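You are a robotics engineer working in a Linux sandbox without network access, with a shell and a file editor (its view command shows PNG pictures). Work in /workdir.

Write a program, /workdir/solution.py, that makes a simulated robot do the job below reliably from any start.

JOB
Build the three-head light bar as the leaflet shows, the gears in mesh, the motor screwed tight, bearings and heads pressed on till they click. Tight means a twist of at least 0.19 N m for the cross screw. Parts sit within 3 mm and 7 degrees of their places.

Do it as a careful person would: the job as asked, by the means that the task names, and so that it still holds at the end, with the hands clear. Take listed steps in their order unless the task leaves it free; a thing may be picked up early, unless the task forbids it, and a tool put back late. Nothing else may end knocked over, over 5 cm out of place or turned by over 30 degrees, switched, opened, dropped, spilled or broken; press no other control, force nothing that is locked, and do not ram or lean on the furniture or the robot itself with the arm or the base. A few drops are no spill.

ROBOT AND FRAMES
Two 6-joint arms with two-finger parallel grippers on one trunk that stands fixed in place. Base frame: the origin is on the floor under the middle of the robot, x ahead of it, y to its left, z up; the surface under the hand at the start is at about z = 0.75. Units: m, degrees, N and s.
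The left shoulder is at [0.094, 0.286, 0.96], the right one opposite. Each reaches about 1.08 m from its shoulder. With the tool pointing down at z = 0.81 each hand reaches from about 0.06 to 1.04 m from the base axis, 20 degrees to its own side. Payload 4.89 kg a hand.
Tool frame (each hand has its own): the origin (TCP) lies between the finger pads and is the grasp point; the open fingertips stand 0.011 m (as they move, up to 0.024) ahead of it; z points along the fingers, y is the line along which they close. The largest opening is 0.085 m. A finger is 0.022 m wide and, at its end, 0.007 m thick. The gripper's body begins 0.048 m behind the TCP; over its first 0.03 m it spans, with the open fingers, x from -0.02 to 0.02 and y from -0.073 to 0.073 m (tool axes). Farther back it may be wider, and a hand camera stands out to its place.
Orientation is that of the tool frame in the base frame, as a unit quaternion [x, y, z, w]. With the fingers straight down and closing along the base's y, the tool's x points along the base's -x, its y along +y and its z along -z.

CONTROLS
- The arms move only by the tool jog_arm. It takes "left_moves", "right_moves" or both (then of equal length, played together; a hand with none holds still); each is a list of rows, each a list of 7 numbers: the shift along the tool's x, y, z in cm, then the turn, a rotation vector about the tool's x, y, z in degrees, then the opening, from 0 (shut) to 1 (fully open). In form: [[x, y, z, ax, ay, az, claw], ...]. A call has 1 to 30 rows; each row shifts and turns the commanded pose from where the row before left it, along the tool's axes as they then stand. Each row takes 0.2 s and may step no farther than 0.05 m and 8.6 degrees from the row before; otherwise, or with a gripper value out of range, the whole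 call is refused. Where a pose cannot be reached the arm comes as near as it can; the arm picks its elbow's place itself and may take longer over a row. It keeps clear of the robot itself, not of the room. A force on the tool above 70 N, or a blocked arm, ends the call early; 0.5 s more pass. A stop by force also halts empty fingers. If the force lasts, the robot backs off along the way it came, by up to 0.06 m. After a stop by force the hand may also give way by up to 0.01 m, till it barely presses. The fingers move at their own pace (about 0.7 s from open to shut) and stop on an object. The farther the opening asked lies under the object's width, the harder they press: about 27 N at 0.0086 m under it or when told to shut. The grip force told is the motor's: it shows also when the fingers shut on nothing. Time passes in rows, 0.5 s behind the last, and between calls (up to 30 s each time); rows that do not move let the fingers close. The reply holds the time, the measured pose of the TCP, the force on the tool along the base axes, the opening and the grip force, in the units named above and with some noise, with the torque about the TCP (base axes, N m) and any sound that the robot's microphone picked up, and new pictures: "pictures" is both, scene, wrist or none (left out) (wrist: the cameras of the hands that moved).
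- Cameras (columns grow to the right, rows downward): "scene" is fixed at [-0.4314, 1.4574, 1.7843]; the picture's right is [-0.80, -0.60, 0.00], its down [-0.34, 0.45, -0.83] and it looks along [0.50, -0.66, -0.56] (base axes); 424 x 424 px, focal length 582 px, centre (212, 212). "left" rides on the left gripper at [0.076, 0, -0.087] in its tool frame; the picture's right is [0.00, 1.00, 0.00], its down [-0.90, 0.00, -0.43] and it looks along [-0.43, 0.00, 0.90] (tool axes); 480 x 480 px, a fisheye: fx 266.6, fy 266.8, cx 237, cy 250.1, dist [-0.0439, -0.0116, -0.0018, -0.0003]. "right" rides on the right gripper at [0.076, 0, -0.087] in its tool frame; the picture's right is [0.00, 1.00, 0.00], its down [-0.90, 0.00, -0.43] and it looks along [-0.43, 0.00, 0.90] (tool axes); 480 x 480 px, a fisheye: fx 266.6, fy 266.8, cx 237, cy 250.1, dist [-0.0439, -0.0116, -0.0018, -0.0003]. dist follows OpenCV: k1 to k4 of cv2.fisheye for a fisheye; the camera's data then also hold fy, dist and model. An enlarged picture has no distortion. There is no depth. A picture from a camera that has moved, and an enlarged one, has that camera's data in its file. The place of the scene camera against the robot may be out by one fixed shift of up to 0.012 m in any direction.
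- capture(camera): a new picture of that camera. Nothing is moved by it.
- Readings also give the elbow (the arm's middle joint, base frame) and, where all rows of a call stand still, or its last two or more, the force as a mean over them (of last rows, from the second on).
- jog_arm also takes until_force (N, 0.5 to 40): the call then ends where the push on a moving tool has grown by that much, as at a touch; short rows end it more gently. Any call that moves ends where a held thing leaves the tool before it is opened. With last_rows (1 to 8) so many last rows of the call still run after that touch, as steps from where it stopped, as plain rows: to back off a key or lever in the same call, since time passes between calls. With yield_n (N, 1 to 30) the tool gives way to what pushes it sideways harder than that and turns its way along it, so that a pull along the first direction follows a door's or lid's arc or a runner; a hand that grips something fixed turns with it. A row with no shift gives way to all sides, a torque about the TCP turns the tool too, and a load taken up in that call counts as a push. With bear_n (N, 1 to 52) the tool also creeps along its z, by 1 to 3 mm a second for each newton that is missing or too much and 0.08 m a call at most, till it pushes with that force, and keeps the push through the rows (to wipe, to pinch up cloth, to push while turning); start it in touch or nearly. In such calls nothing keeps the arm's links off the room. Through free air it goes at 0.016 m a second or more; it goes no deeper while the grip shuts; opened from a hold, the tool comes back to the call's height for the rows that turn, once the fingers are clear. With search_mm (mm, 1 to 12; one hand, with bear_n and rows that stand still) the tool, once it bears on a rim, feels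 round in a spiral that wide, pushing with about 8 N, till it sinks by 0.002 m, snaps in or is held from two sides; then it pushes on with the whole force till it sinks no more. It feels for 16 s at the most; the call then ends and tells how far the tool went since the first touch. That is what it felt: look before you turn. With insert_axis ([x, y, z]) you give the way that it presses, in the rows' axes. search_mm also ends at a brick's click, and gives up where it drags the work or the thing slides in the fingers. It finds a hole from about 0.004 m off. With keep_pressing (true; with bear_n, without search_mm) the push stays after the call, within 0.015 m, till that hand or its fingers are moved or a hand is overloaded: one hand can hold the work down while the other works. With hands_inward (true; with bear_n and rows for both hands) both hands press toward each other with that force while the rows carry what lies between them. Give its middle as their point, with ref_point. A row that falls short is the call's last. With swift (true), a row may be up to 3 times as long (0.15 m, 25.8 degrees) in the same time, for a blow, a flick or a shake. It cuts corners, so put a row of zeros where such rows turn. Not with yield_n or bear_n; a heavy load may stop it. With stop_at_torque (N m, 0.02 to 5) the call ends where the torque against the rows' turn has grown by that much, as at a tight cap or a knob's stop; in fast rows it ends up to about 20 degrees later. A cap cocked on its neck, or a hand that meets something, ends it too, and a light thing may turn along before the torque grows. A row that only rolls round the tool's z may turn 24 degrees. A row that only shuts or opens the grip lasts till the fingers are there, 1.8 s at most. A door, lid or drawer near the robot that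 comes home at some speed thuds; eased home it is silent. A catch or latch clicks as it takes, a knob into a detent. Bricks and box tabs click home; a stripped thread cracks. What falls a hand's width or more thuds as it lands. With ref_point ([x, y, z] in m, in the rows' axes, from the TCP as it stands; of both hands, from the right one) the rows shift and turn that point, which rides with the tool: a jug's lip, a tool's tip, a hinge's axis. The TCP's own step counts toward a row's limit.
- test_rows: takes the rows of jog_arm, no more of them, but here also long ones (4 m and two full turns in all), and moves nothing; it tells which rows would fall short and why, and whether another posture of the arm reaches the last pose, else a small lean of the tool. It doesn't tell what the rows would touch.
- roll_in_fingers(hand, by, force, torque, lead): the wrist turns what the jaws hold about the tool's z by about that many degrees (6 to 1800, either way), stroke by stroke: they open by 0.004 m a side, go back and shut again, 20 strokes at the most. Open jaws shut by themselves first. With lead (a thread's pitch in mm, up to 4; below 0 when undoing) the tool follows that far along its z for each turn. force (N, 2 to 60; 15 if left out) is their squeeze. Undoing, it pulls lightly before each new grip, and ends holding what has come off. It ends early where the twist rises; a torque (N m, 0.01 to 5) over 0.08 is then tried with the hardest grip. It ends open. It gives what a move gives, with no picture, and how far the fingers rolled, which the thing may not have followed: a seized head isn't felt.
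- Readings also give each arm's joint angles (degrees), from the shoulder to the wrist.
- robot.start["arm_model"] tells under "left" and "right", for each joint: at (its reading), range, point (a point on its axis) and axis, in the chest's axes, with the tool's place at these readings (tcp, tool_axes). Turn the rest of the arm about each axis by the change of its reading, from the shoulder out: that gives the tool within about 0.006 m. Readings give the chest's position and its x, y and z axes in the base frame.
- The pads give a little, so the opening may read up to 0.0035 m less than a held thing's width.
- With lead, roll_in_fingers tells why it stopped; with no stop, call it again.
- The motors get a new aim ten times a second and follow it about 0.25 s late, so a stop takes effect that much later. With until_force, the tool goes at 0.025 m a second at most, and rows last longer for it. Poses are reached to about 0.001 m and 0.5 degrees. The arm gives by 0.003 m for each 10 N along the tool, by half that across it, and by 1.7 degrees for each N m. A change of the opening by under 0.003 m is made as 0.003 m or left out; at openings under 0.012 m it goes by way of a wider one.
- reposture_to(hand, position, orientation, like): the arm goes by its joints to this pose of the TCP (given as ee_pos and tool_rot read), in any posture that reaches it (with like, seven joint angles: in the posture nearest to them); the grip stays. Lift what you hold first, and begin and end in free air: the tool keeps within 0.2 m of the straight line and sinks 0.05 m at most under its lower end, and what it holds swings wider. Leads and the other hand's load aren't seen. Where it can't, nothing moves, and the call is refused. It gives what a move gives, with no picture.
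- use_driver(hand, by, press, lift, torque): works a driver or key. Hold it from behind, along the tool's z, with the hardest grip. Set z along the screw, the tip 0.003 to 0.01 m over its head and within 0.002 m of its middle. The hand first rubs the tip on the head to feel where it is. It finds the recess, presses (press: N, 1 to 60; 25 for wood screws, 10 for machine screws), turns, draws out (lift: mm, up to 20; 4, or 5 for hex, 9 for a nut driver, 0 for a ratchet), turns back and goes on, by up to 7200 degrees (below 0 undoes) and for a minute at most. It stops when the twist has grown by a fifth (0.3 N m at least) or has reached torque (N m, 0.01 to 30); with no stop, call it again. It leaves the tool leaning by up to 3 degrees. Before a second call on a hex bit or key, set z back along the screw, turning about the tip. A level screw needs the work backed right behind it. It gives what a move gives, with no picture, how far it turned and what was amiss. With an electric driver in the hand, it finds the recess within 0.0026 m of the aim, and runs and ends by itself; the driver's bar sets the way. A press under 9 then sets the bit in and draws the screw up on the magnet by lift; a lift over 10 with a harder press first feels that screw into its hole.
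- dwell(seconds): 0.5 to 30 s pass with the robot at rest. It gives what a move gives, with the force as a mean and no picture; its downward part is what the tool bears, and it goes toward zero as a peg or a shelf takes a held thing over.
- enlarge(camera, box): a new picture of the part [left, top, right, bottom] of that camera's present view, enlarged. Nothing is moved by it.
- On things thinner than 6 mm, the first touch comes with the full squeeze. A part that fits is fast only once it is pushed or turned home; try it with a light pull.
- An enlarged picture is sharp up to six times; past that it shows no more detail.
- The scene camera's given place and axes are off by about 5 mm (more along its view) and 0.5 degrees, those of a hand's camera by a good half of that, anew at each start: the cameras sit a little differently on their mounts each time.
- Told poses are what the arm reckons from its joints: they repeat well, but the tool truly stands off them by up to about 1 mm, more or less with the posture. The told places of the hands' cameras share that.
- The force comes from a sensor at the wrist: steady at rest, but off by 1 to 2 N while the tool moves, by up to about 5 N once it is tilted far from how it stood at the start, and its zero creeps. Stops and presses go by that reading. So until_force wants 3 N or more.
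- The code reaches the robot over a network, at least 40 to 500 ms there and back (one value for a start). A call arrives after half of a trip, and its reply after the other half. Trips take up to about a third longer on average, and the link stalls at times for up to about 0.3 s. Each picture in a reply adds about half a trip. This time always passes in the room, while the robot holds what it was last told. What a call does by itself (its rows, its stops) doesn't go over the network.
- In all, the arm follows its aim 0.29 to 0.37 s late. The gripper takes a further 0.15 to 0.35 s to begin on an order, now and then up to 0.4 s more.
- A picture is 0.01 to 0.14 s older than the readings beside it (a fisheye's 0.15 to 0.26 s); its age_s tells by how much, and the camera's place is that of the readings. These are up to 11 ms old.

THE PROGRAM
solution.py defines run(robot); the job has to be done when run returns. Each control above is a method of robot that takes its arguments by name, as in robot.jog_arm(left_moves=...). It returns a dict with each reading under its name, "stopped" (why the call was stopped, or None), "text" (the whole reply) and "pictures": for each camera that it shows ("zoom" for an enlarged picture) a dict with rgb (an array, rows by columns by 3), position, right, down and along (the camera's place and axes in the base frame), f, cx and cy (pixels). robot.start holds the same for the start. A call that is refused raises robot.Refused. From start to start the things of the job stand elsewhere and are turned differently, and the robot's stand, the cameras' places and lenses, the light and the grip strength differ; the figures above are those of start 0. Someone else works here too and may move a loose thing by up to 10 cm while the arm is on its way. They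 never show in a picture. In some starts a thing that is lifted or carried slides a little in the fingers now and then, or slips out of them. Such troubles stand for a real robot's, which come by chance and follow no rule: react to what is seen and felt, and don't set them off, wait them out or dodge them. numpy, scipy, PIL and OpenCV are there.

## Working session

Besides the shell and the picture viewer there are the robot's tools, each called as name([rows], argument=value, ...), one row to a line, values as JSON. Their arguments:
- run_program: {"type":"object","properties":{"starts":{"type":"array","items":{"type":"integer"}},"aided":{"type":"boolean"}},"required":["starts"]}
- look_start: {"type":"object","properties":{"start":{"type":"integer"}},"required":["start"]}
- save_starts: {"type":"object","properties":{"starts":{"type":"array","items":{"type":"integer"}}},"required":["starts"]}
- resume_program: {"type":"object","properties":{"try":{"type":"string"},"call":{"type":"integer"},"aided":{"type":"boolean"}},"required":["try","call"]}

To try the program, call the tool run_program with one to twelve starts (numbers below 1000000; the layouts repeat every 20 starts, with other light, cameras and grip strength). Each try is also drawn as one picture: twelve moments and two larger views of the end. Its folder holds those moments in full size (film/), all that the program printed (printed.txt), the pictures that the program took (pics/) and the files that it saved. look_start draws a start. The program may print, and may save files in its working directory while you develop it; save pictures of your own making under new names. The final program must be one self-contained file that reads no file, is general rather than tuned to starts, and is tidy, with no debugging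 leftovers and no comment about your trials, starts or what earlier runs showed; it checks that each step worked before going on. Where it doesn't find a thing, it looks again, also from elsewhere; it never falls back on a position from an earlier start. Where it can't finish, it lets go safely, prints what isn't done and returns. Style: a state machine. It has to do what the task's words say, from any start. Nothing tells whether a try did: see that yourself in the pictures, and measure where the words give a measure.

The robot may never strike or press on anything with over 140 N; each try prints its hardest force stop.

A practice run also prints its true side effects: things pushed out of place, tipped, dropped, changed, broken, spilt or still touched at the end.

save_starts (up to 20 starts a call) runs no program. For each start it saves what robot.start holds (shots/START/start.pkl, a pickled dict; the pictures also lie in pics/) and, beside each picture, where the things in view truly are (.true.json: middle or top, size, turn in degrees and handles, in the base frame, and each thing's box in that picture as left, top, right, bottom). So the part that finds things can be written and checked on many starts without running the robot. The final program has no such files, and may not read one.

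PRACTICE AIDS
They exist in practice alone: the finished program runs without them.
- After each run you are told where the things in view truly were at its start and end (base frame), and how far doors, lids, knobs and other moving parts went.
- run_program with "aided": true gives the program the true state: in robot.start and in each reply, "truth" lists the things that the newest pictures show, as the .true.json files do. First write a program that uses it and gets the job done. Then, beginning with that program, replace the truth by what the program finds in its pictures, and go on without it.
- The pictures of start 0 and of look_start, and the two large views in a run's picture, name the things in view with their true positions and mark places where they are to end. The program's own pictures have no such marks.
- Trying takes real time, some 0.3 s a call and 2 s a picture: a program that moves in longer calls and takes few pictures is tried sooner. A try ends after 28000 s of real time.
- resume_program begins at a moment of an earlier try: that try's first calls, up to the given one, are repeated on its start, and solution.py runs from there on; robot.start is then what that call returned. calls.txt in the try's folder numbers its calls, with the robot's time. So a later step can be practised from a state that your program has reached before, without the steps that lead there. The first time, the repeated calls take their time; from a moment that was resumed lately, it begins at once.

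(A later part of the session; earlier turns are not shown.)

```bash
cd /workdir && cat src/60_plan.py
```

```text
# ---------------------------------------------------------------------------------------------
# The leaflet's steps, and how each thing is handled (sizes in mm)
# ---------------------------------------------------------------------------------------------

@dataclass
class Handling:
    width: float            # where it is gripped, across its y axis
    tip_z: float            # of the fingertips over its foot
    waist: float            # height of the middle of what is gripped
    hover: tuple            # where it waits, from its place, while both are looked at
    entry: float            # how far over its place it meets what takes it
    proud: float = 0        # how far over its place it is let go
    press: float = 0        # the opening with which the fingertips press it home, if they do
    offset: float = 0       # of the grip along its x axis
    pitch: float = 0        # of the hand, degrees

    def grip(self):
        """The hand's frame in the thing's frame."""
        frame = pose((self.offset * MM, 0, 0), pitch=self.pitch)
        return shifted(frame, (self.tip_z * MM - carry(frame, hand_hull(self.width)[0])[:, 2].min()) * UP)


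HANDLING = {
    bearing: Handling(26, 3, 6, (0, 0, 20), 4, proud=1.5, press=13),
    spindle: Handling(21, 30, 42, (0, 0, 28), 10),
    idler: Handling(21, 8.8, 4, (0, 0, 64), 22),
    sleeve: Handling(16, 6, 19, (0, 0, 48), 31),
    motor: Handling(42, 23, 33, (0, 0, 30), 9),
    screw: Handling(11, 6.8, 15.5, (0, 0, 38), 13.5, proud=6.5),
    head: Handling(46, 19, 26, (0, 0, 36), 10, proud=4.5, press=36),
    block: Handling(20, 15.5, 18, (0, 24, 44), 26, proud=9.5, press=12, offset=38, pitch=15),
    driver: Handling(27, 145, 162, (0, 0, 43), 66),
}
SCREW_RUN = 1700        # degrees that a screw turns at the least before its head comes down
STROKE = 270            # degrees, a whole number of the cross's quarter turns
TIGHT = 0.6             # N m; well over the 0.19 that is asked, since a head rubs before it is home
DRIVER_TIP = 5 * MM * UP


class State(Enum):
    SURVEY = auto()
    CALIBRATE = auto()
    SEARCH = auto()
    INSPECT = auto()
    CHOOSE = auto()
    FETCH = auto()
    SET_DOWN = auto()
    ALIGN = auto()
    SEAT = auto()
    PRESS = auto()
    CHECK = auto()
    DRIVE = auto()
    TIGHTEN = auto()
    STOW = auto()
    RECOVER = auto()
    REVIEW = auto()
    GIVE_UP = auto()


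@dataclass(eq=False)
class Step:
    text: str
    kind: Kind
    state: State            # what follows once the thing is in the hand
    place: np.ndarray       # of the thing, in the chassis' frame
    yaws: tuple             # of the hand in the chassis' frame that leave room and a good view


def leaflet_steps():
    """The gears' yaws put a tooth against a gap all along the train."""
    def parts(kind, places, yaws=(90, -90)):
        return [Step(f"{kind.name} {number}", kind, State.ALIGN, pose(np.multiply(place[:3], MM), place[3]), yaws)
                for number, place in enumerate(places, 1)]

    screws = parts(screw, [(x, y, 49.9, 0) for x, y in POSTS])
    drives = [Step(f"{step.text} tight", driver, State.DRIVE, step.place, (0,)) for step in screws]
    return [*parts(bearing, [(x, 0, 33, 0) for x in SEATS_X]),
            *parts(spindle, [(x, 0, 35, 0) for x in SEATS_X]),
            *parts(idler, [(x, 0, 45, 10) for x in IDLERS_X], (0, 180)),
            *parts(sleeve, [(x, y, 33, 0) for x, y in POSTS]),
            *parts(motor, [(MOTOR_X, 0, 45, 0)], (0,)),
            *screws, *drives, Step("driver back in its stand", driver, State.STOW, pose(), ()),
            *parts(head, [(x, 0, 95, 0) for x in SEATS_X]),
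            *parts(block, [(x, 0, 8, -90 * np.sign(x)) for x in ENDS_X])]


# ---------------------------------------------------------------------------------------------
# Choosing grips, places and ways
# ---------------------------------------------------------------------------------------------

@dataclass
class Grasp:
    arm: Arm
    thing: Thing
    frame: np.ndarray       # of the hand
    width: float
    rest: np.ndarray        # how the thing is to be put down on the bench; None if it is to be built in
    slack: float = 0        # between each open finger and the thing
    merit: float = 0


def turns(kind, gripped=False):
    """The turns of a thing that make no difference to its place, or to a grip on it."""
    period = kind.period if kind.period >= 60 or (kind.period and not gripped) else 10
    return [pose(yaw=yaw) for yaw in np.arange(0, 359, period)]


def lying(shape, spot, rest):
    """The frame of a shape that lies on a spot, turned like the rest."""
    frame = shifted(rest, spot - carry(rest, shape.middle))
    return shifted(frame, (spot[2] - carry(frame, shape.corners)[:, 2].min()) * UP)


def look_pose(frame, thing):
    """The hand drawn back from a grip far enough to see the thing."""
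    rise = max(thing.top + 0.055, BENCH_Z + 0.115) - frame[2, 3]
    return frame @ pose(rise * UP)


def best_grasp(bench, arm, thing, grasps):
    """The one with most room for the open hand; among equals the one least turned and tilted."""
    obstacles = bench.obstacles(but=thing)
    obstacles = obstacles[(np.abs(obstacles - thing.middle).max(1) < 0.2) | (obstacles[:, 2] > BENCH_Z + 0.05)]
    possible = []
    for grasp in grasps:
        frame = grasp.frame
        if arm.posture(frame) and arm.posture(look_pose(frame, thing)) and arm.posture(shifted(frame, 0.1 * UP)):
            merit = grasp.merit - abs(arm.turn_to(frame)) / 150 - tilt_of(frame) / 20
            for slack in (6 * MM, 4.5 * MM, 3 * MM):
                room = min(slack, arm.clearance(frame, grasp.width + 2 * slack, obstacles))
                if room > 1 * MM:
                    possible.append(replace(grasp, slack=slack, merit=merit + room / MM))
                if room == slack or room < -3 * MM:
                    break
    return max(possible, key=lambda grasp: grasp.merit, default=None)


def final_grasp(bench, arm, thing):
    """A grip from which the thing can be built in."""
    handling = HANDLING[thing.kind]
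    return best_grasp(bench, arm, thing, [
        Grasp(arm, thing, thing.frame @ turn @ handling.grip(), handling.width * MM, None)
        for turn in turns(thing.kind, True) if tilt_of(thing.frame) < 35])


def passing_grasp(bench, arm, thing):
    """A grip, leaning if need be, that serves to put a standing thing where it is easier to take."""
    handling = HANDLING[thing.kind]
    grips = [(replace(handling, tip_z=tip_z, offset=offset, pitch=pitch).grip(), merit - abs(offset) / 20)
             for pitch in (0, -15, 15, -25, 25) for offset in np.unique(np.linspace(-1.2, 1.2, 9) * handling.offset)
             for tip_z, merit in ((handling.tip_z, 0), (thing.shape.height / MM - 8, -4))]
    return best_grasp(bench, arm, thing, [
        Grasp(arm, thing, thing.frame @ turn @ grip, handling.width * MM, np.eye(4), merit=merit)
        for turn in turns(thing.kind, True) for grip, merit in grips if tilt_of(thing.frame) < 35])


def height_of_hand(frame, opening):
    """Of its lowest corner."""
    return carry(frame, hand_hull(round(opening / MM))[0])[:, 2].min()


def pinch(arm, thing, tips, rest):
    """The grip with the fingertips at about that frame, centred on what lies between the pads; or None."""
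    local = carry(inverse(tips) @ thing.frame, thing.shape.points)
    across = local[(np.abs(local[:, 0]) < 11 * MM) & (local[:, 2] > 0), 1]
    if len(across) == 0 or (width := np.ptp(across)) > WIDEST - 0.015:
        return None
    frame = tips @ pose((0, across.min() + width / 2, finger_reach(width)))
    return Grasp(arm, thing, frame, width, rest) if height_of_hand(frame, width) > thing.floor + 0.8 * MM else None


def tippings(thing):
    """The ways to tip a fallen thing into a handier rest, about an axis along which the fingers can close.
    Each is (yaw of the hand, rest, rank of that rest)."""
    rests = [[pose(pitch=pitch, roll=roll) @ turn for turn in turns(thing.kind, True)]
             for pitch, roll in ((0, 0), *thing.kind.rests)]
    now = np.argmax([max(rest[2, :3] @ thing.frame[2, :3] for rest in alike) for alike in rests])
    for rank, alike in enumerate(rests[:now]):
        for rest in alike if rank else alike[:1]:
            rising = thing.frame[:3, :3] @ rest[2, :3]
            axis = np.abs(unit(np.cross(UP, rising)) @ thing.frame[:3, :3])
            if rising[2] > -0.7 and (axis.max() > 0.98 if thing.kind.period == 180 else axis[2] < 0.08):
                yield np.degrees(np.arctan2(rising[1], rising[0])), rest, rank


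def tipping_grasp(bench, arm, thing):
    """A leaning grip on a fallen thing, from which the hand tips it up by leaning the other way."""
    waist, grasps = carry(thing.frame, HANDLING[thing.kind].waist * MM * UP), []
    if waist[2] < thing.floor + 4 * MM:
        waist = 2 * thing.middle - waist
    facings = (0,) if thing.kind is driver else (0, 180)        # the camera has to see the driver from the side
    for (yaw, rest, rank), lean, facing in itertools.product(tippings(thing), range(30, 66, 5), facings):
        choices = []
        for depth, aside in ((18, 0), (12, 0), (8, 0), (8, 3), (6, 4.5), (4.5, 6.5), (3, 8)):
            if grasp := pinch(arm, thing, pose(waist, yaw, lean) @ pose((-aside * MM, 0, -depth * MM), facing), rest):
                put = lying(thing.shape, np.zeros(3), rest) @ inverse(thing.frame) @ grasp.frame
                gap = min(height_of_hand(put, grasp.width) / MM, 4)
                grasp.merit = gap / 2 + depth / 4 - (tilt_of(put) + max(tilt_of(put), lean)) / 20 - 5 * rank
                choices += [grasp] if gap > -12 else []
        grasps += sorted(choices, key=lambda grasp: grasp.merit)[-1:]
    return best_grasp(bench, arm, thing, grasps)


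def shifting_grasp(bench, arm, thing):
    """A grip from above, along or across a thing, that only serves to lay it elsewhere."""
    tips = np.r_[thing.middle[:2], max(thing.floor + 2.5 * MM, thing.top - 0.03)]
    yaws = [np.degrees(np.arctan2(y, x)) for x, y, z in thing.frame[:3, ::2].T if abs(z) < 0.8]
    grasps = [pinch(arm, thing, pose(tips, yaws[-1] + turn) @ pose((aside * MM, 0, rise * MM)), thing.frame)
              for rise in (0, 7) for aside in (0, -7, 7) for turn in range(0, 360, 90)]
    return best_grasp(bench, arm, thing, [grasp for grasp in grasps if grasp])


def can_build(bench, arm, step):
    """Whether the arm reaches a step's place and some way over it."""
    site = bench.work.frame @ step.place
    over = site[:3, 3] + (HANDLING[step.kind].grip()[2, 3] + 0.075) * UP
    return arm.posture(pose(over, arm.bearing_to(site))) is not None


def placing_turn(bench, arm, step):
    """Of the turns that make no difference to the held thing at its place, the one that suits the hand."""
    obstacles, choices = bench.obstacles(), []
    for turn in turns(step.kind):
        on_work = step.place @ turn @ inverse(arm.held)
        askew = min(abs(wrap(yaw_of(on_work) - yaw)) for yaw in step.yaws)
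        frame = bench.work.frame @ on_work
        if arm.posture(frame) and arm.posture(shifted(frame, 0.06 * UP)):
            room = arm.clearance(shifted(frame, 0.012 * UP), arm.width + 0.01, obstacles) if askew < 30 else 0
            choices.append((min(room / MM, 4) - askew / 8 - abs(arm.turn_to(frame)) / 150, turn))
    if not choices:
        raise Trouble("its place is out of reach")
    return max(choices, key=lambda choice: choice[0])[1]


def resting_pose(bench, arm, builder, rest):
    """The hand's frame that puts the held thing in that rest on a free spot, where the builder can take it."""
    obstacles, thing = bench.obstacles(), arm.load
    spots = level_grid(bench.low + 0.07, bench.high - 0.07, 0.025).reshape(-1, 3)
    free = cKDTree(obstacles[:, :2]).query(spots[:, :2])[0] - thing.shape.reach
    off_range = np.abs(np.linalg.norm((spots - builder.base)[:, :2], axis=1) - 0.55) - 0.22
    costs = np.linalg.norm(spots - arm.frame[:3, 3], axis=1) + 10 * np.maximum(off_range, 0)
    costs += 10 * np.maximum(0.05 - free, 0) + 100 * (free < 0.01)
    take = final_grasp if tilt_of(rest) < 35 else tipping_grasp
    for _ in range(20):
        spot = spots[costs.argmin()]
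        costs += 0.3 * (np.linalg.norm(spots - spot, axis=1) < 0.06)
        frames = [lying(thing.shape, spot, pose(yaw=yaw) @ rest) @ inverse(arm.held) for yaw in range(0, 360, 30)]
        frames = [shifted(frame, max(BENCH_Z + 2.5 * MM - height_of_hand(frame, arm.width), 0) * UP)
                  for frame in frames]
        frames = [frame for frame in frames if arm.posture(frame) and arm.posture(shifted(frame, 0.1 * UP))
                  and arm.posture(frame @ pose(0.07 * UP))]
        for frame in sorted(frames, key=lambda frame: abs(arm.turn_to(frame))):
            if (arm.clearance(frame, arm.width + 0.012, obstacles) > 6 * MM
                    and take(bench, builder, Thing(thing.kind, frame @ arm.held))):
                return frame
    raise Trouble("there is no free spot on the bench")


def route(bench, arm, goal):
    """Frames that lead straight up, across over all that stands on the bench, and straight down."""
    if arm.posture(goal, 174) is None:
        raise Trouble(f"the {arm.side} arm does not reach")
    start, turn = arm.aim, arm.turn_to(goal)
    obstacles = bench.obstacles()
    obstacles = obstacles[obstacles[:, 2] > BENCH_Z + 0.06]
    floor = BENCH_Z + (0.09 if bench.all(stand) else 0.23)
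    leans = [Rotation.from_matrix((pose(yaw=-yaw_of(end)) @ end)[:3, :3]).as_rotvec() for end in (start, goal)]
    innermost = min(0.34, arm.range_to(start), arm.range_to(goal))
    body = hand_hull(round(arm.width / MM))[0]
    if arm.load:
        body = np.vstack([body, carry(arm.held, [(0, 0, 0), *arm.load.shape.corners])])

    def lifted(frame, at_end):
        """The frame raised till it is clear, or None."""
        lowest = carry(frame, body)[:, 2].min()
        needed = floor
        if arm.load and not at_end:
            off = np.linalg.norm((obstacles - (frame @ arm.held)[:3, 3])[:, :2], axis=1)
            needed = obstacles[off < arm.load.shape.radius + 0.03, 2].max(initial=floor - 0.02) + 0.02
        frame = shifted(frame, max(needed - lowest, 0) * UP)
        while arm.posture(frame, 180):
            if at_end or arm.clearance(frame, max(arm.width, arm.opening), obstacles) > 0.025:
                return frame
            frame = shifted(frame, 0.01 * UP)
        return None

    frames = []
    count = 2 + int(max(apart(start, goal) / 0.04, abs(turn) / 8, 7 * length(leans[1] - leans[0])))
    for share in np.linspace(0, 1, count):
        spot = start[:3, 3] + share * (goal - start)[:3, 3]
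        lean = leans[0] + share * (leans[1] - leans[0])
        frame = pose(spot, yaw_of(start) + share * turn) @ nudged(np.eye(4), np.r_[0, 0, 0, lean])
        outward = unit((spot - arm.base) * (1, 1, 0))
        frame = shifted(frame, max(innermost - arm.range_to(frame), 0) * outward)
        tries = (lifted(shifted(frame, aside * outward), share in (0, 1))
                 for aside in (0, 0.03, -0.03, 0.07, -0.07, -0.12, -0.2))
        frames.append(next((frame for frame in tries if frame is not None), None))
    if any(frame is None for frame in frames):
        raise Trouble(f"the {arm.side} arm finds no way")
    heights = ndimage.maximum_filter1d([frame[2, 3] for frame in frames], 3)
    heights = np.minimum(np.maximum.accumulate(heights), np.maximum.accumulate(heights[::-1])[::-1])
    for frame, height in zip(frames, heights):
        frame[2, 3] = height
        while arm.range_to(frame) > 0.6 and not arm.posture(frame, 180):
            frame[:2, 3] += 0.01 * unit(arm.base[:2] - frame[:2, 3])
    return [frames[0], *frames, frames[-1], goal]
```

```bash
cd /workdir && sed -n 1,330p src/70_job.py
```

```text
# ---------------------------------------------------------------------------------------------
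# Close looks
# ---------------------------------------------------------------------------------------------

GOOD_MATCH, FAIR_MATCH = 0.45, 0.3


def spin_range(kind):
    return 4 if kind.period else 0.01


def slide_and_spin(views, kind, frame, ranges):
    """Finds a thing roughly near a frame; a gear's teeth may stand anyhow."""
    spins = np.unique(np.arange(-4, 4) / 8 * (kind.period if kind.period < 90 else 20))
    return best_slide(views, kind.shape, [frame @ pose(yaw=spin) for spin in spins], ranges)


def locate(view, kind, frame):
    """Fits a thing that stands or lies at about that frame."""
    if kind is driver and tilt_of(frame) < 35:
        lean = (slide([view], DRIVER, frame, 8 * MM * LEVEL)[1] - frame)[:3, 3] / 0.11
        frame = nudged(frame, np.r_[0, 0, 0, np.cross(UP, lean)], 0.04 * UP)
        return fit_driver(view, frame, (1, 1, 0.5), (2, 2), 0.04 * UP)
    if tilt_of(frame) < 5:
        frame = slide_and_spin([view], kind, frame, 8 * MM * LEVEL)
        return fit_pose([view], kind.shape, frame, (3, 3, 0.3), (0.01, 0.01, spin_range(kind)))
    return fit_pose([view], kind.shape, slide([view], kind.shape, frame, 6 * MM * LEVEL)[1], (2, 2, 0.3), (1, 1, 4))


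def right_way_up(view, frame):
    """An end block's frame, turned over if need be: the face that shows two holes is its underside."""
    upper = BLOCK.height if frame[2, 2] > 0 else 0
    spots = carry(frame, [(x * MM, 0, upper) for x in (-30, 30, -21, 21)])
    light = sample(view.smooth(2.0), view.project(spots)).sum(1)
    if abs(frame[2, 2]) > 0.9 and (light[:2] < 0.5 * light[2:]).all() == (frame[2, 2] > 0):
        return frame @ pose(BLOCK.height * UP, roll=180)
    return frame


def find_fallen(views, kind, suspect):
    """Tries a kind in each of its rests and at every yaw near the suspect."""
    def refine(frame):
        frames = [nudged(frame, np.radians([0, 0, 0, 0, 0, turn]), kind.shape.middle) for turn in range(-4, 5, 2)]
        frame = best_slide(views, kind.shape, frames, 4 * MM * LEVEL)
        frame = slide_and_spin(views, kind, frame, 3 * MM * LEVEL) if 0 < kind.period < 90 else frame
        return fit_pose(views, kind.shape, frame, (2, 2, 1), (3, 3, 8), reach=3 * MM)

    spot, fits = np.r_[suspect.middle[:2], suspect.floor], []
    span = 0.5 * max(suspect.shape.radius, kind.shape.reach) + 6 * MM
    for pitch, roll in ((0, 0), *kind.rests):
        yaws = range(0, 360, 10) if kind.period == 180 or pitch % 180 or roll else [0]
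        frames = [lying(kind.shape, spot, pose(yaw=yaw, pitch=pitch, roll=roll)) for yaw in yaws]
        guesses = [slide(views, kind.shape, frame, span * LEVEL) for frame in frames]
        fits += [refine(frame) for _, frame in sorted(guesses, key=lambda guess: -guess[0])[:4]]
    return best_fit([*fits, refine(best_fit(fits).frame)])


def find_near_place(views, kind, site):
    """Fits a part that has come to stand on the chassis at or over its place."""
    frame = slide_and_spin(views, kind, shifted(site, 0.01 * UP), np.diag([9, 9, 13]) * MM)
    return fit_pose(views, kind.shape, frame, (2, 2, 2), (6, 6, spin_range(kind)), reach=4 * MM)


def fit_with_mount(views, thing):
    """Fits a thing together with the error of the camera's mount, which all the views share."""
    cameras = [view.frame for view in views]

    def arrange(step):
        return nudged(thing.frame, step[:6]), [camera @ nudged(np.eye(4), step[6:]) for camera in cameras]

    spread = np.array([8, 8, 0.4, 0.2, 0.2, 20, 3, 3, 3, 8, 8, 8]) * MM
    fit = fit_edges(views, thing.shape, arrange, spread, np.geomspace(9 * MM, 0.4 * MM, 8))
    return fit, nudged(np.eye(4), fit.step[6:])


def shows(views, thing):
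    """Whether the views show the thing where it should be."""
    fit = fit_pose(views, thing.shape, thing.frame, (1, 1, 0.5), (0.5, 0.5, spin_range(thing.kind)))
    return fit.match > 0.35 and differ(fit.frame, thing.frame, 0) < 3 * MM


def fit_driver(view, frame, shift_mm, turn_deg, pivot):
    """Fits the driver's handle, whose flats may face any way."""
    return best_fit(fit_pose([view], DRIVER, frame @ pose(yaw=spin), shift_mm, (*turn_deg, 8), 6 * MM, pivot)
                    for spin in (0, -20, 20))


def look_at_load(arm):
    """Measures how the thing sits in the fingers: as it was taken, or slid and swung between them."""
    kind, held = arm.load.kind, arm.held
    view = arm.close_view(carry(arm.frame @ held, kind.shape.corners), 0.012)
    view.frame = inverse(arm.frame) @ view.frame
    up = arm.frame[2, :3]
    slid = slide([view], kind.shape, shifted(held, -3 * MM * up), [12 * MM * up, (0.5 * MM, 0, 0)])[1]
    if kind is driver:
        fit, loose = (fit_driver(view, frame, (1, 0.7, 2), (1, 3), inverse(held)[:3, 3]) for frame in (held, slid))
    else:
        fit = fit_pose([view], kind.shape, held, (1, 1, 0.3), (0.3, 0.3, spin_range(kind)))
        loose = fit_pose([view], kind.shape, slid, (0.7, 0.7, 2), (1, 2, spin_range(kind)))
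    if loose.match > fit.match + 0.12:
        fit = loose
    if fit.match < FAIR_MATCH:
        raise Trouble(f"the {kind.name} does not sit in the fingers as it should")
    arm.held = fit.frame


def look_at_support(arm, thing, point, margin):
    """Measures anew where the chassis or the stand is, most exactly at a point of it."""
    view = arm.close_view(carry(thing.frame, point), margin)
    if arm.load:
        view = view.without(arm.load.shape.at(arm.frame @ arm.held))
    fit = fit_pose([view], thing.shape, thing.frame, (1.5, 1.5, 0.7), (0.01, 0.01, 0.3), pivot=point)
    if fit.match < 0.65:
        frame = slide([view], thing.shape, thing.frame, 0.012 * LEVEL)[1]
        moved = fit_pose([view], thing.shape, frame, (3, 3, 0.5), (0.01, 0.01, 2), reach=4 * MM, pivot=point)
        fit = moved if moved.match > fit.match + 0.1 else fit
    if fit.match < GOOD_MATCH:
        raise Trouble(f"the {thing.kind.name} is not where it was")
    thing.frame = fit.frame


# ---------------------------------------------------------------------------------------------
# The job, as a state machine: each method does one state's work and returns the next state
# ---------------------------------------------------------------------------------------------

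SETBACKS_PER_STEP = 12


class Job:
    def __init__(self, robot):
        self.robot = robot
        self.arms = [Arm(robot, side) for side in ("left", "right")]
        self.arm = self.arms[0]                     # the one now at work
        self.bench = Bench([View(arm.lens) for arm in self.arms])
        self.steps = leaflet_steps()                # those still to do
        self.views = {}                             # of the last survey, by arm
        self.calibrated = False
        self.grasp = self.find_grasp = None         # the grip in use, and the function that chose it
        self.setbacks = 0                           # in this step
        self.retries = 0                            # with the thing now held
        self.near_place = False                     # whether a part may have been left at this step's place
        self.searched = False                       # for missing parts, since the last survey
        self.turned = 0                             # degrees, at this step's screw
        self.bit_offset = np.zeros(3)               # from where the driver's tip is seen to where it is felt

    @property
    def step(self):
        return self.steps[0]

    @property
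    def handling(self):
        return HANDLING[self.step.kind]

    @property
    def site(self):
        return self.bench.work.frame @ self.step.place

    @property
    def end_site(self):
        """Where the part is once its step is done."""
        return shifted(self.site, (0 if self.handling.press else self.handling.proud) * MM * UP)

    @property
    def clicked(self):
        return any(arm.clicks for arm in self.arms)

    def arms_near(self, frame):
        return sorted(self.arms, key=lambda arm: arm.range_to(frame))

    def run(self):
        state = State.SURVEY
        while state is not None:
            if self.setbacks > SETBACKS_PER_STEP and state is not State.RECOVER:
                state = State.GIVE_UP
            try:
                state = getattr(self, state.name.lower())()
            except Exception as trouble:        # a failed check, a refused call or a picture that makes no sense
                print(f"{state.name.lower()}: {trouble}")
                self.setbacks += 1
                state = State.RECOVER if self.setbacks < SETBACKS_PER_STEP + 4 else None
        print("Not done: " + ", ".join(step.text for step in self.steps) if self.steps else "The light bar is built.")

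    def step_done(self, remark=""):
        print("done:", self.steps.pop(0).text, remark)
        self.setbacks = self.retries = self.turned = 0
        self.near_place = self.searched = False
        for arm in self.arms:
            arm.clicks = 0
        return State.CHOOSE if self.steps else State.REVIEW

    def part_done(self):
        self.bench.build_in(self.step.kind, self.step.place)
        return self.step_done("(it clicked)" if self.clicked else "")

    # -- moving about

    def travel(self, goal):
        self.arm.follow(route(self.bench, self.arm, goal), rest=3)

    def use(self, arm):
        """Takes an arm into use; the other is turned away to its own side."""
        for other in self.arms:
            outward = pose(yaw=55 * np.sign(other.base[1]))
            parked = shifted(outward, other.base + carry(outward, (0.4, 0, 0.1)))
            if other is not arm and apart(other.frame, parked) > 0.03:
                self.arm = other
                self.travel(parked)
        self.arm = arm or self.arm

    def let_go(self, rise):
        arm = self.arm
        arm.load = None
        arm.set_opening(self.grasp.width + 0.01)
        arm.follow([arm.aim @ pose(rise * UP)], stride=0.02, rest=3)

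    # -- getting to know the bench

    def survey(self):
        """Looks down on the bench from a grid of places, which moves with each setback."""
        bench, shift = self.bench, 0.025 * ((self.setbacks + 1) % 3 - 1)
        middle = (bench.low[1] + bench.high[1]) / 2
        for arm in sorted(self.arms, key=lambda arm: (bool(arm.load), arm is not self.arm)):
            self.use(arm)
            arm.opening, height = (0, 0.41) if arm.load else (WIDEST, 0.255)
            self.views[arm] = []
            for row, out in enumerate((0.1, 0.3, 0.5)):
                for ahead in (0.06, 0.24, 0.42)[::(-1) ** row]:
                    spot = np.array([bench.low[0] + ahead - abs(shift), middle + out * np.sign(arm.base[1]) + shift])
                    spot = spot - CAMERA_AT[:2] - arm.base[:2]
                    frame = pose((*arm.base[:2] + unit(spot) * np.clip(length(spot), 0.3, 0.83), BENCH_Z + height))
                    if arm.posture(frame):
                        self.travel(frame)
                        self.views[arm].append(arm.wide_view())
        bench.recognise(sum(self.views.values(), []))
        self.searched = False
        return State.CHOOSE if self.calibrated else State.CALIBRATE

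    def calibrate(self):
        """Finds how each camera sits on its hand, by looking at the chassis with the hand turned three ways."""
        work = self.bench.work
        nearer, farther = self.arms_near(work.frame)
        for arm in (farther, nearer):
            self.use(arm)
            end = min((work.frame @ pose((x, 0, 0)) for x in (-0.125, 0.125)), key=arm.range_to)
            views = []
            for spot, turn in ((end, -105), (end, 0), (end, 105), (work.frame, 50)):
                frame = pose((*spot[:2, 3], work.top + 0.06), arm.bearing_to(spot) + turn)
                if arm.clearance(frame, WIDEST, self.bench.obstacles()) > 0.015:
                    self.travel(frame)
                    views.append(arm.close_view(spot[:3, 3] + 0.035 * UP - 0.02 * frame[:3, 0], 0.08))
            fit, correction = fit_with_mount(views, work)
            if len(views) >= 3 and fit.match > 0.55:
                arm.mount_error, work.frame = arm.mount_error @ correction, fit.frame
                for view in self.views[arm]:
                    view.frame = view.frame @ correction
            elif arm is nearer:
                raise Trouble("the chassis does not look as it should")
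        self.calibrated = True
        self.bench.recognise(sum(self.views.values(), []))
        return State.CHOOSE

    def look_round(self, thing, reach=None):
        """Close views of a thing from three sides, with the other known things left out."""
        obstacles, choices = self.bench.obstacles(), []
        for arm, height in itertools.product(self.arms_near(thing.frame), (0.1, 0.14, 0.18, 0.22)):
            spot = pose((*thing.middle[:2], max(BENCH_Z + height, thing.top + 0.06)))
            frames = [spot @ pose(yaw=arm.heading_to(spot) + turn) @ pose((-0.02, 0, 0)) for turn in (-120, 0, 120)]
            choices.append((arm, [frame for frame in frames if arm.clearance(frame, WIDEST, obstacles) > 0.015]))
        arm, frames = max(choices, key=lambda choice: len(choice[1]))
        self.use(arm)
        arm.opening, views = WIDEST, []
        known = [solid for other in self.bench.loose if other.kind is not unknown for solid in other.solids]
        for frame in frames:
            self.travel(frame)
            views.append(arm.close_view(thing.middle, (reach or thing.shape.reach) + 0.018).without(known))
        return views

    def search(self):
        """Looks at the unknown things and then along the chassis' plate, till a missing part is found."""
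        bench, kind = self.bench, self.step.kind
        self.searched = True
        suspects = sorted(bench.all(unknown), key=lambda thing: abs(np.log(thing.shape.reach / kind.shape.reach)))[:4]
        patches = [Thing(unknown, bench.work.frame @ pose((x, 0, PLATE_Z)), Shape([turned((110, 0), (110, 1))]))
                   for x in (-0.11, 0, 0.11)]
        for suspect in suspects + sorted(patches, key=lambda patch: apart(patch.frame, self.site)):
            views = self.look_round(suspect, min(max(suspect.shape.reach, kind.shape.reach), 0.06))
            views = [view.without([solid for solid in bench.work.solids if solid[:, 2].max() > suspect.floor + 5 * MM])
                     for view in views]
            if views and (fit := find_fallen(views, kind, suspect)).match > GOOD_MATCH:
                found = Thing(kind, fit.frame)
                bench.loose = [found] + [thing for thing in bench.loose if thing is not suspect and (
                    thing.kind is not unknown or length(thing.middle - found.middle) > kind.shape.reach)]
                break
        return State.CHOOSE

    def inspect(self):
        """Sees whether a part that was lost at its place is there: built in, or to be taken up again."""
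        kind = self.step.kind
        self.near_place = False
        views = self.look_round(Thing(kind, shifted(self.site, 0.01 * UP)))
        if not views or (fit := find_near_place(views, kind, self.site)).match < GOOD_MATCH:
            return State.CHOOSE
        if differ(fit.frame, self.end_site, 0) < 2 * MM and (self.clicked or kind not in (bearing, head)):
            return self.part_done()
        self.bench.loose.append(Thing(kind, fit.frame))
        return State.CHOOSE

    # -- taking a thing

    def choose(self):
        """Picks the thing for the next step, a fallen one first, and a grip: one to build with, else one
        to move or right it with."""
        bench, kind = self.bench, self.step.kind
        if self.arm.load:
            return self.step.state if self.grasp.rest is None else State.STOW
        if self.near_place:
            return State.INSPECT
        if bench.missing(kind) > 0 and not self.searched:
            return State.SEARCH
        things = [thing for thing in bench.all(kind) if thing.fallen] or bench.all(kind)
        if not things:
            raise Trouble(f"no {kind.name} is in sight")
        things.sort(key=lambda thing: apart(thing.frame, self.site))
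        for self.find_grasp in (final_grasp, passing_grasp, tipping_grasp, shifting_grasp):
            arms = [arm for arm in self.arms if self.find_grasp is not final_grasp or can_build(bench, arm, self.step)]
            grasps = [grasp for arm in arms for thing in things if (grasp := self.find_grasp(bench, arm, thing))]
            if grasps:
                self.grasp = max(grasps, key=lambda grasp: grasp.merit - 4 * grasp.arm.range_to(
```

```bash
cd /workdir && sed -n 331,630p src/70_job.py
```

```text
                    self.site if grasp.rest is None else grasp.frame))
                return State.FETCH
        raise Trouble(f"the hands cannot get at the {kind.name}")

    def fetch(self):
        bench, arm, thing = self.bench, self.grasp.arm, self.grasp.thing
        self.use(arm)
        arm.opening = min(self.grasp.width + 0.03, WIDEST)
        self.travel(look_pose(self.grasp.frame, thing))
        if self.setbacks == 0 and bench.strays(arm.wide_view(), thing.frame):
            raise Trouble(f"something has been moved near the {thing.kind.name}")
        view = arm.close_view(carry(thing.frame, thing.shape.corners), 0.014)
        fit = locate(view.without([solid for other in (bench.work, *bench.loose) for solid in other.solids
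                                   if other is not thing and solid[:, 2].max() > thing.top]), thing.kind, thing.frame)
        if fit.match < (FAIR_MATCH if self.searched else GOOD_MATCH):
            if self.setbacks == 0:
                raise Trouble(f"the {thing.kind.name} is not where it was")
            self.setbacks += 1
            thing.kind = unknown
            return State.SEARCH
        thing.frame = right_way_up(view, fit.frame) if thing.kind is block else fit.frame
        grasp = self.find_grasp(bench, arm, thing)
        if grasp is None:
            self.setbacks += 1
            return State.CHOOSE
        self.grasp = grasp
        if differ(arm.aim, look_pose(grasp.frame, thing)) > 0.05:
            self.travel(look_pose(grasp.frame, thing))
        arm.opening = grasp.width + 2 * grasp.slack
        nearest = carry(inverse(grasp.frame) @ thing.frame, thing.shape.corners)[:, 2].max()
        arm.settle(grasp.frame @ pose((nearest + finger_reach(arm.opening) + 6 * MM) * UP))
        if arm.feel(grasp.frame, 6):
            raise Trouble(f"the fingers met something beside the {thing.kind.name}")
        arm.set_opening(0)
        if abs(arm.width - grasp.width) > 4 * MM:
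            raise Trouble(f"the fingers missed the {thing.kind.name}")
        bench.loose.remove(thing)
        arm.load, arm.held, self.retries = thing, inverse(arm.frame) @ thing.frame, 0
        arm.held[1, 3] = (inverse(grasp.frame) @ thing.frame)[1, 3]
        in_stand = thing.kind is driver and tilt_of(thing.frame) < 35
        arm.follow([shifted(arm.aim, 0.09 * thing.frame[:3, 2] if in_stand else 0.03 * UP)], stride=0.015)
        if grasp.rest is None:
            return self.step.state
        return State.STOW if thing.kind is driver and tilt_of(grasp.rest) < 35 else State.SET_DOWN

    def set_down(self):
        """Puts the held thing on a free spot of the bench."""
        arm, thing = self.arm, self.arm.load
        rest = np.eye(4) if self.grasp.rest is None else self.grasp.rest
        goal = resting_pose(self.bench, arm, self.arms_near(self.site)[0] if tilt_of(rest) < 35 else arm, rest)
        self.travel(shifted(goal, 0.025 * UP))
        arm.feel(shifted(goal, -4 * MM * UP), 3.5)
        arm.follow([arm.frame])
        spot = np.r_[carry(arm.frame @ arm.held, thing.shape.middle)[:2], BENCH_Z]
        thing.frame = lying(thing.shape, spot, goal @ arm.held)
        self.bench.loose.append(thing)
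        self.let_go(0.07)
        self.setbacks += 1
        return State.SURVEY if self.grasp.rest is None else State.CHOOSE

    # -- building it in

    def hover(self):
        """Holds the thing over its place and measures both."""
        arm = self.arm
        arm.held = arm.held @ inverse(placing_turn(self.bench, arm, self.step))
        self.travel(self.site @ pose(np.multiply(self.handling.hover, MM)) @ inverse(arm.held))
        look_at_load(arm)
        look_at_support(arm, self.bench.work, self.step.place[:3, 3], 0.075)

    def align(self):
        self.hover()
        return State.SEAT

    def seat(self):
        """Lowers the part till it rests, and checks by its height that it went in."""
        arm, handling = self.arm, self.handling

        def too_high(by):
            return (arm.frame @ arm.held)[2, 3] - self.site[2, 3] > (handling.proud + by) * MM

        arm.settle(shifted(self.site @ inverse(arm.held), (handling.entry + 4) * MM * UP))
        if not arm.feel(shifted(arm.aim, -(handling.entry + 10) * MM * UP), 5):
            raise Trouble(f"the {self.step.kind.name} met nothing at its place")
        for force in (8, 12):
            if too_high(1.5):
                arm.bear(force)
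        if too_high(2.6):
            look_at_load(arm)
        if too_high(2.6):
            arm.feel_round(8, 2.5)
        if too_high(2.6):
            raise Trouble(f"the {self.step.kind.name} does not go in")
        arm.follow([arm.frame])
        if handling.press and not arm.clicks:
            return State.PRESS
        self.let_go(0.06)
        return State.CHECK

    def press(self):
        """Presses on the part's top with the fingertips, ever harder, till it clicks or is home."""
        arm, handling, kind = self.arm, self.handling, self.step.kind
        home = self.site[2, 3] + kind.shape.height

        def tips_over_home():
            return height_of_hand(arm.frame, handling.press * MM) - home

        arm.load = None
        arm.set_opening(handling.width * MM + 8 * MM)
        arm.follow([shifted(arm.aim, ((handling.proud + 6) * MM - tips_over_home()) * UP)], stride=0.02)
        arm.set_opening(handling.press * MM)
        if not arm.feel(shifted(arm.aim, -(handling.proud + 11) * MM * UP), 4) or tips_over_home() < -3 * MM:
            raise Trouble(f"the {kind.name} is not at its place")
        for force in (20, 27, 34, 42):
            if not (arm.clicks or (kind is block and tips_over_home() < 1.2 * MM)):
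                arm.bear(force)
        if not arm.clicks and tips_over_home() > 2 * MM:
            raise Trouble(f"the {kind.name} does not go home")
        arm.follow([shifted(arm.frame, 5 * MM * UP), shifted(arm.frame, 0.045 * UP)], stride=0.02)
        arm.set_opening(handling.width * MM + 0.03)
        return State.CHECK

    def check(self):
        """Sees that the part stands at its place, if need be from other sides."""
        part = Thing(self.step.kind, self.end_site)
        view = self.arm.close_view(carry(part.frame, part.shape.corners), 0.014)
        if not (shows([view], part) or self.clicked or shows(self.look_round(part), part)):
            raise Trouble(f"the {part.kind.name} is not at its place")
        return self.part_done()

    # -- the screws

    @property
    def tip(self):
        """The driver's tip in the hand frame."""
        return carry(self.arm.held, DRIVER_TIP) + self.bit_offset

    @property
    def screw_top(self):
        """The middle of the screw's top when that is down."""
        return carry(self.site, SCREW.height * UP)

    def drive(self):
        """Runs a screw down stroke by stroke till the twist grows; the last turns are slow. A stroke that
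        sinks tells where the tip truly is; after one that does not, the tip is set a little aside."""
        arm = self.arm
        self.hover()
        if tilt_of(arm.held) > 3 or differ(arm.held, inverse(self.handling.grip()), 0) > 0.018:
            return State.STOW
        yaw = arm.heading_to(self.site) + STROKE / 2

        def at_screw(tip, height, turn=0):
            return pose(self.screw_top + height * UP, yaw + turn) @ pose(-tip)

        self.travel(at_screw(self.tip, 0.025))
        height = lowest = 3 * MM
        idle = 0
        while idle < 6:
            tip = self.tip + bool(idle) * MM * pose(yaw=90 + 90 * idle)[:3, 0]
            arm.settle(at_screw(tip, height + 7 * MM))
            arm.feel(at_screw(tip, height - 9 * MM), 4)
            self.turned += STROKE
            calls, rows = (1, 14) if self.turned < SCREW_RUN else (4, 28)
            angles = np.linspace(0, -STROKE / calls, rows)
            for _ in range(calls):
                if arm.roll(arm.aim, [0, *angles, angles[-1]], tip, bear_n=8, stop_at_torque=0.15):
                    return State.TIGHTEN
            engaged = arm.frame
            place = carry(engaged, tip) - self.screw_top
            if length(place[:2]) > 4 * MM or place[2] < -9 * MM:
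                raise Trouble("the bit has slid off the screw")
            back = [3, 3, *np.linspace(3, STROKE, 14), STROKE, STROKE]
            arm.roll(at_screw(tip, place[2] + 7 * MM, -STROKE), back, tip)
            arm.follow([arm.aim], rest=1)
            look_at_load(arm)
            miss = carry(inverse(engaged), self.screw_top) - self.tip
            height, idle = -miss[2], idle + 1
            if height < lowest - 0.1 * MM:
                self.bit_offset[:2] += 0.6 * miss[:2]
                lowest, idle = height, 0
        raise Trouble("the screw does not sink")

    def tighten(self):
        """Turns on by single degrees till the twist read at rest is enough, eases it off and draws the bit out."""
        arm = self.arm
        tip = self.tip
        for _ in range(35):
            if (twist := arm.twist(-1, tip, 10)) > TIGHT:
                break
        for _ in range(6):
            if arm.twist(1.5, tip, 5) < 0.03:
                break
        arm.twist(2, tip, 5)
        seated = arm.frame
        for wiggle in (2, -4, 6, -8, 8, -4):
            if not arm.feel(shifted(arm.frame, 0.02 * UP), 4):
                break
            arm.twist(wiggle, tip, 3)
        look_at_load(arm)
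        if twist <= TIGHT:
            raise Trouble("the screw is not tight yet")
        if carry(seated, self.tip)[2] > self.screw_top[2] - 0.6 * MM:
            raise Trouble("the screw binds before it is down")
        return self.step_done(f"({twist:.2f} N m)")

    def stow(self):
        """Puts the driver into its stand, turned as it was if the hand can."""
        arm, bench = self.arm, self.bench
        if not bench.all(stand):
            raise Trouble("the driver's stand is not in sight")
        holder, obstacles = bench.all(stand)[0], bench.obstacles()

        def over_hole(gap, turn):
            frame = pose(carry(holder.frame, (STAND.height + gap) * UP - DRIVER_TIP), yaw_of(arm.load.frame) + turn)
            return frame @ inverse(shifted(arm.held, self.bit_offset))

        def depth():
            return over_hole(0, turn)[2, 3] - arm.frame[2, 3]

        turn = min(range(-180, 180, 15), key=lambda turn: abs(turn) + 1000 * sum(
            not arm.posture(frame, 172) or arm.clearance(frame, arm.width + 0.01, obstacles) < 4 * MM
            for frame in (over_hole(0.03, turn), over_hole(-STAND.height, turn))))
        self.travel(over_hole(0.025, turn))
        look_at_load(arm)
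        look_at_support(arm, holder, STAND.height * UP, 0.07)
        for poke in range(12):
            arm.settle(shifted(over_hole(5 * MM, turn), 3.5 * MM * np.sqrt(poke) * pose(yaw=137.5 * poke)[:3, 0]))
            arm.feel(shifted(arm.aim, (depth() - STAND.height) * UP), 5)
            if 5 * MM < depth() < 0.03:         # the tip is in, but the shaft's shoulder rests on the rim
                arm.feel_round(5, 5)
            if depth() > 0.03:
                break
            arm.follow([shifted(arm.aim, (depth() + 5 * MM) * UP)], stride=0.01)
        else:
            raise Trouble("the driver does not go into its stand")
        arm.load.frame = over_hole(DRIVER_TIP[2] - STAND.height, turn) @ arm.held
        bench.loose.append(arm.load)
        self.let_go(0.075)
        if self.step.state is State.STOW:
            return self.step_done()
        self.setbacks += 1
        return State.CHOOSE

    # -- when something went wrong, and the end

    def recover(self):
        """Draws the hand back. What it still holds is tried again, then put down; else the bench is surveyed anew."""
        arm = self.arm
        arm.anchor()
        if arm.load and arm.width < 0.5 * self.grasp.width:
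            arm.load = None
        if arm.load is None and arm.opening == 0:
            arm.set_opening(arm.width + 0.012)
        if arm.frame[2, 3] < BENCH_Z + 0.28:
            arm.follow([shifted(arm.aim, 0.04 * (UP if arm.load else arm.aim[:3, 2]))], stride=0.01, rest=2)
        if not self.steps:
            return State.GIVE_UP
        if arm.load is None:
            self.near_place |= self.calibrated and self.step.kind is not driver and apart(arm.frame, self.site) < 0.06
            return State.SURVEY
        self.retries += 1
        if arm.load.kind is driver:
            return State.CHOOSE if self.retries % 3 else State.SURVEY
        return State.ALIGN if self.retries < 2 and self.grasp.rest is None else State.SET_DOWN

    def review(self):
        """Takes the hand well clear and sees from there that the topmost parts are still in their places."""
        arm, work = self.arm, self.bench.work
        arm.opening = WIDEST
        self.travel(pose(work.frame[:3, 3] + 0.36 * UP, wrap(yaw_of(work.frame) + 90, 180)))
        view = arm.close_view(carry(work.frame, work.shape.corners), 0.01)
        for step in (step for step in leaflet_steps() if step.kind in (head, block)):
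            part = Thing(step.kind, work.frame @ step.place)
            hiding = [solid for solid in work.solids
                      if solid[:, 2].max() > part.middle[2] and length(solid.mean(0) - part.middle) > 0.01]
            if slide([view.without(hiding)], part.shape, part.frame, 2.5 * MM * LEVEL)[0] < 0.4:
                self.steps.append(step)
        return None

    def give_up(self):
        """Puts away what is still held, at the worst on whatever is under it, and takes the hands away."""
        for self.arm in [arm for arm in self.arms if arm.load]:
            try:
                self.stow() if self.arm.load.kind is driver else self.set_down()
            except (Trouble, self.robot.Refused):
                self.arm.feel(shifted(self.arm.aim, (BENCH_Z - self.arm.aim[2, 3]) * UP), 4)
                self.let_go(0.07)
        self.use(None)
        return None


def run(robot):
    Job(robot).run()
```

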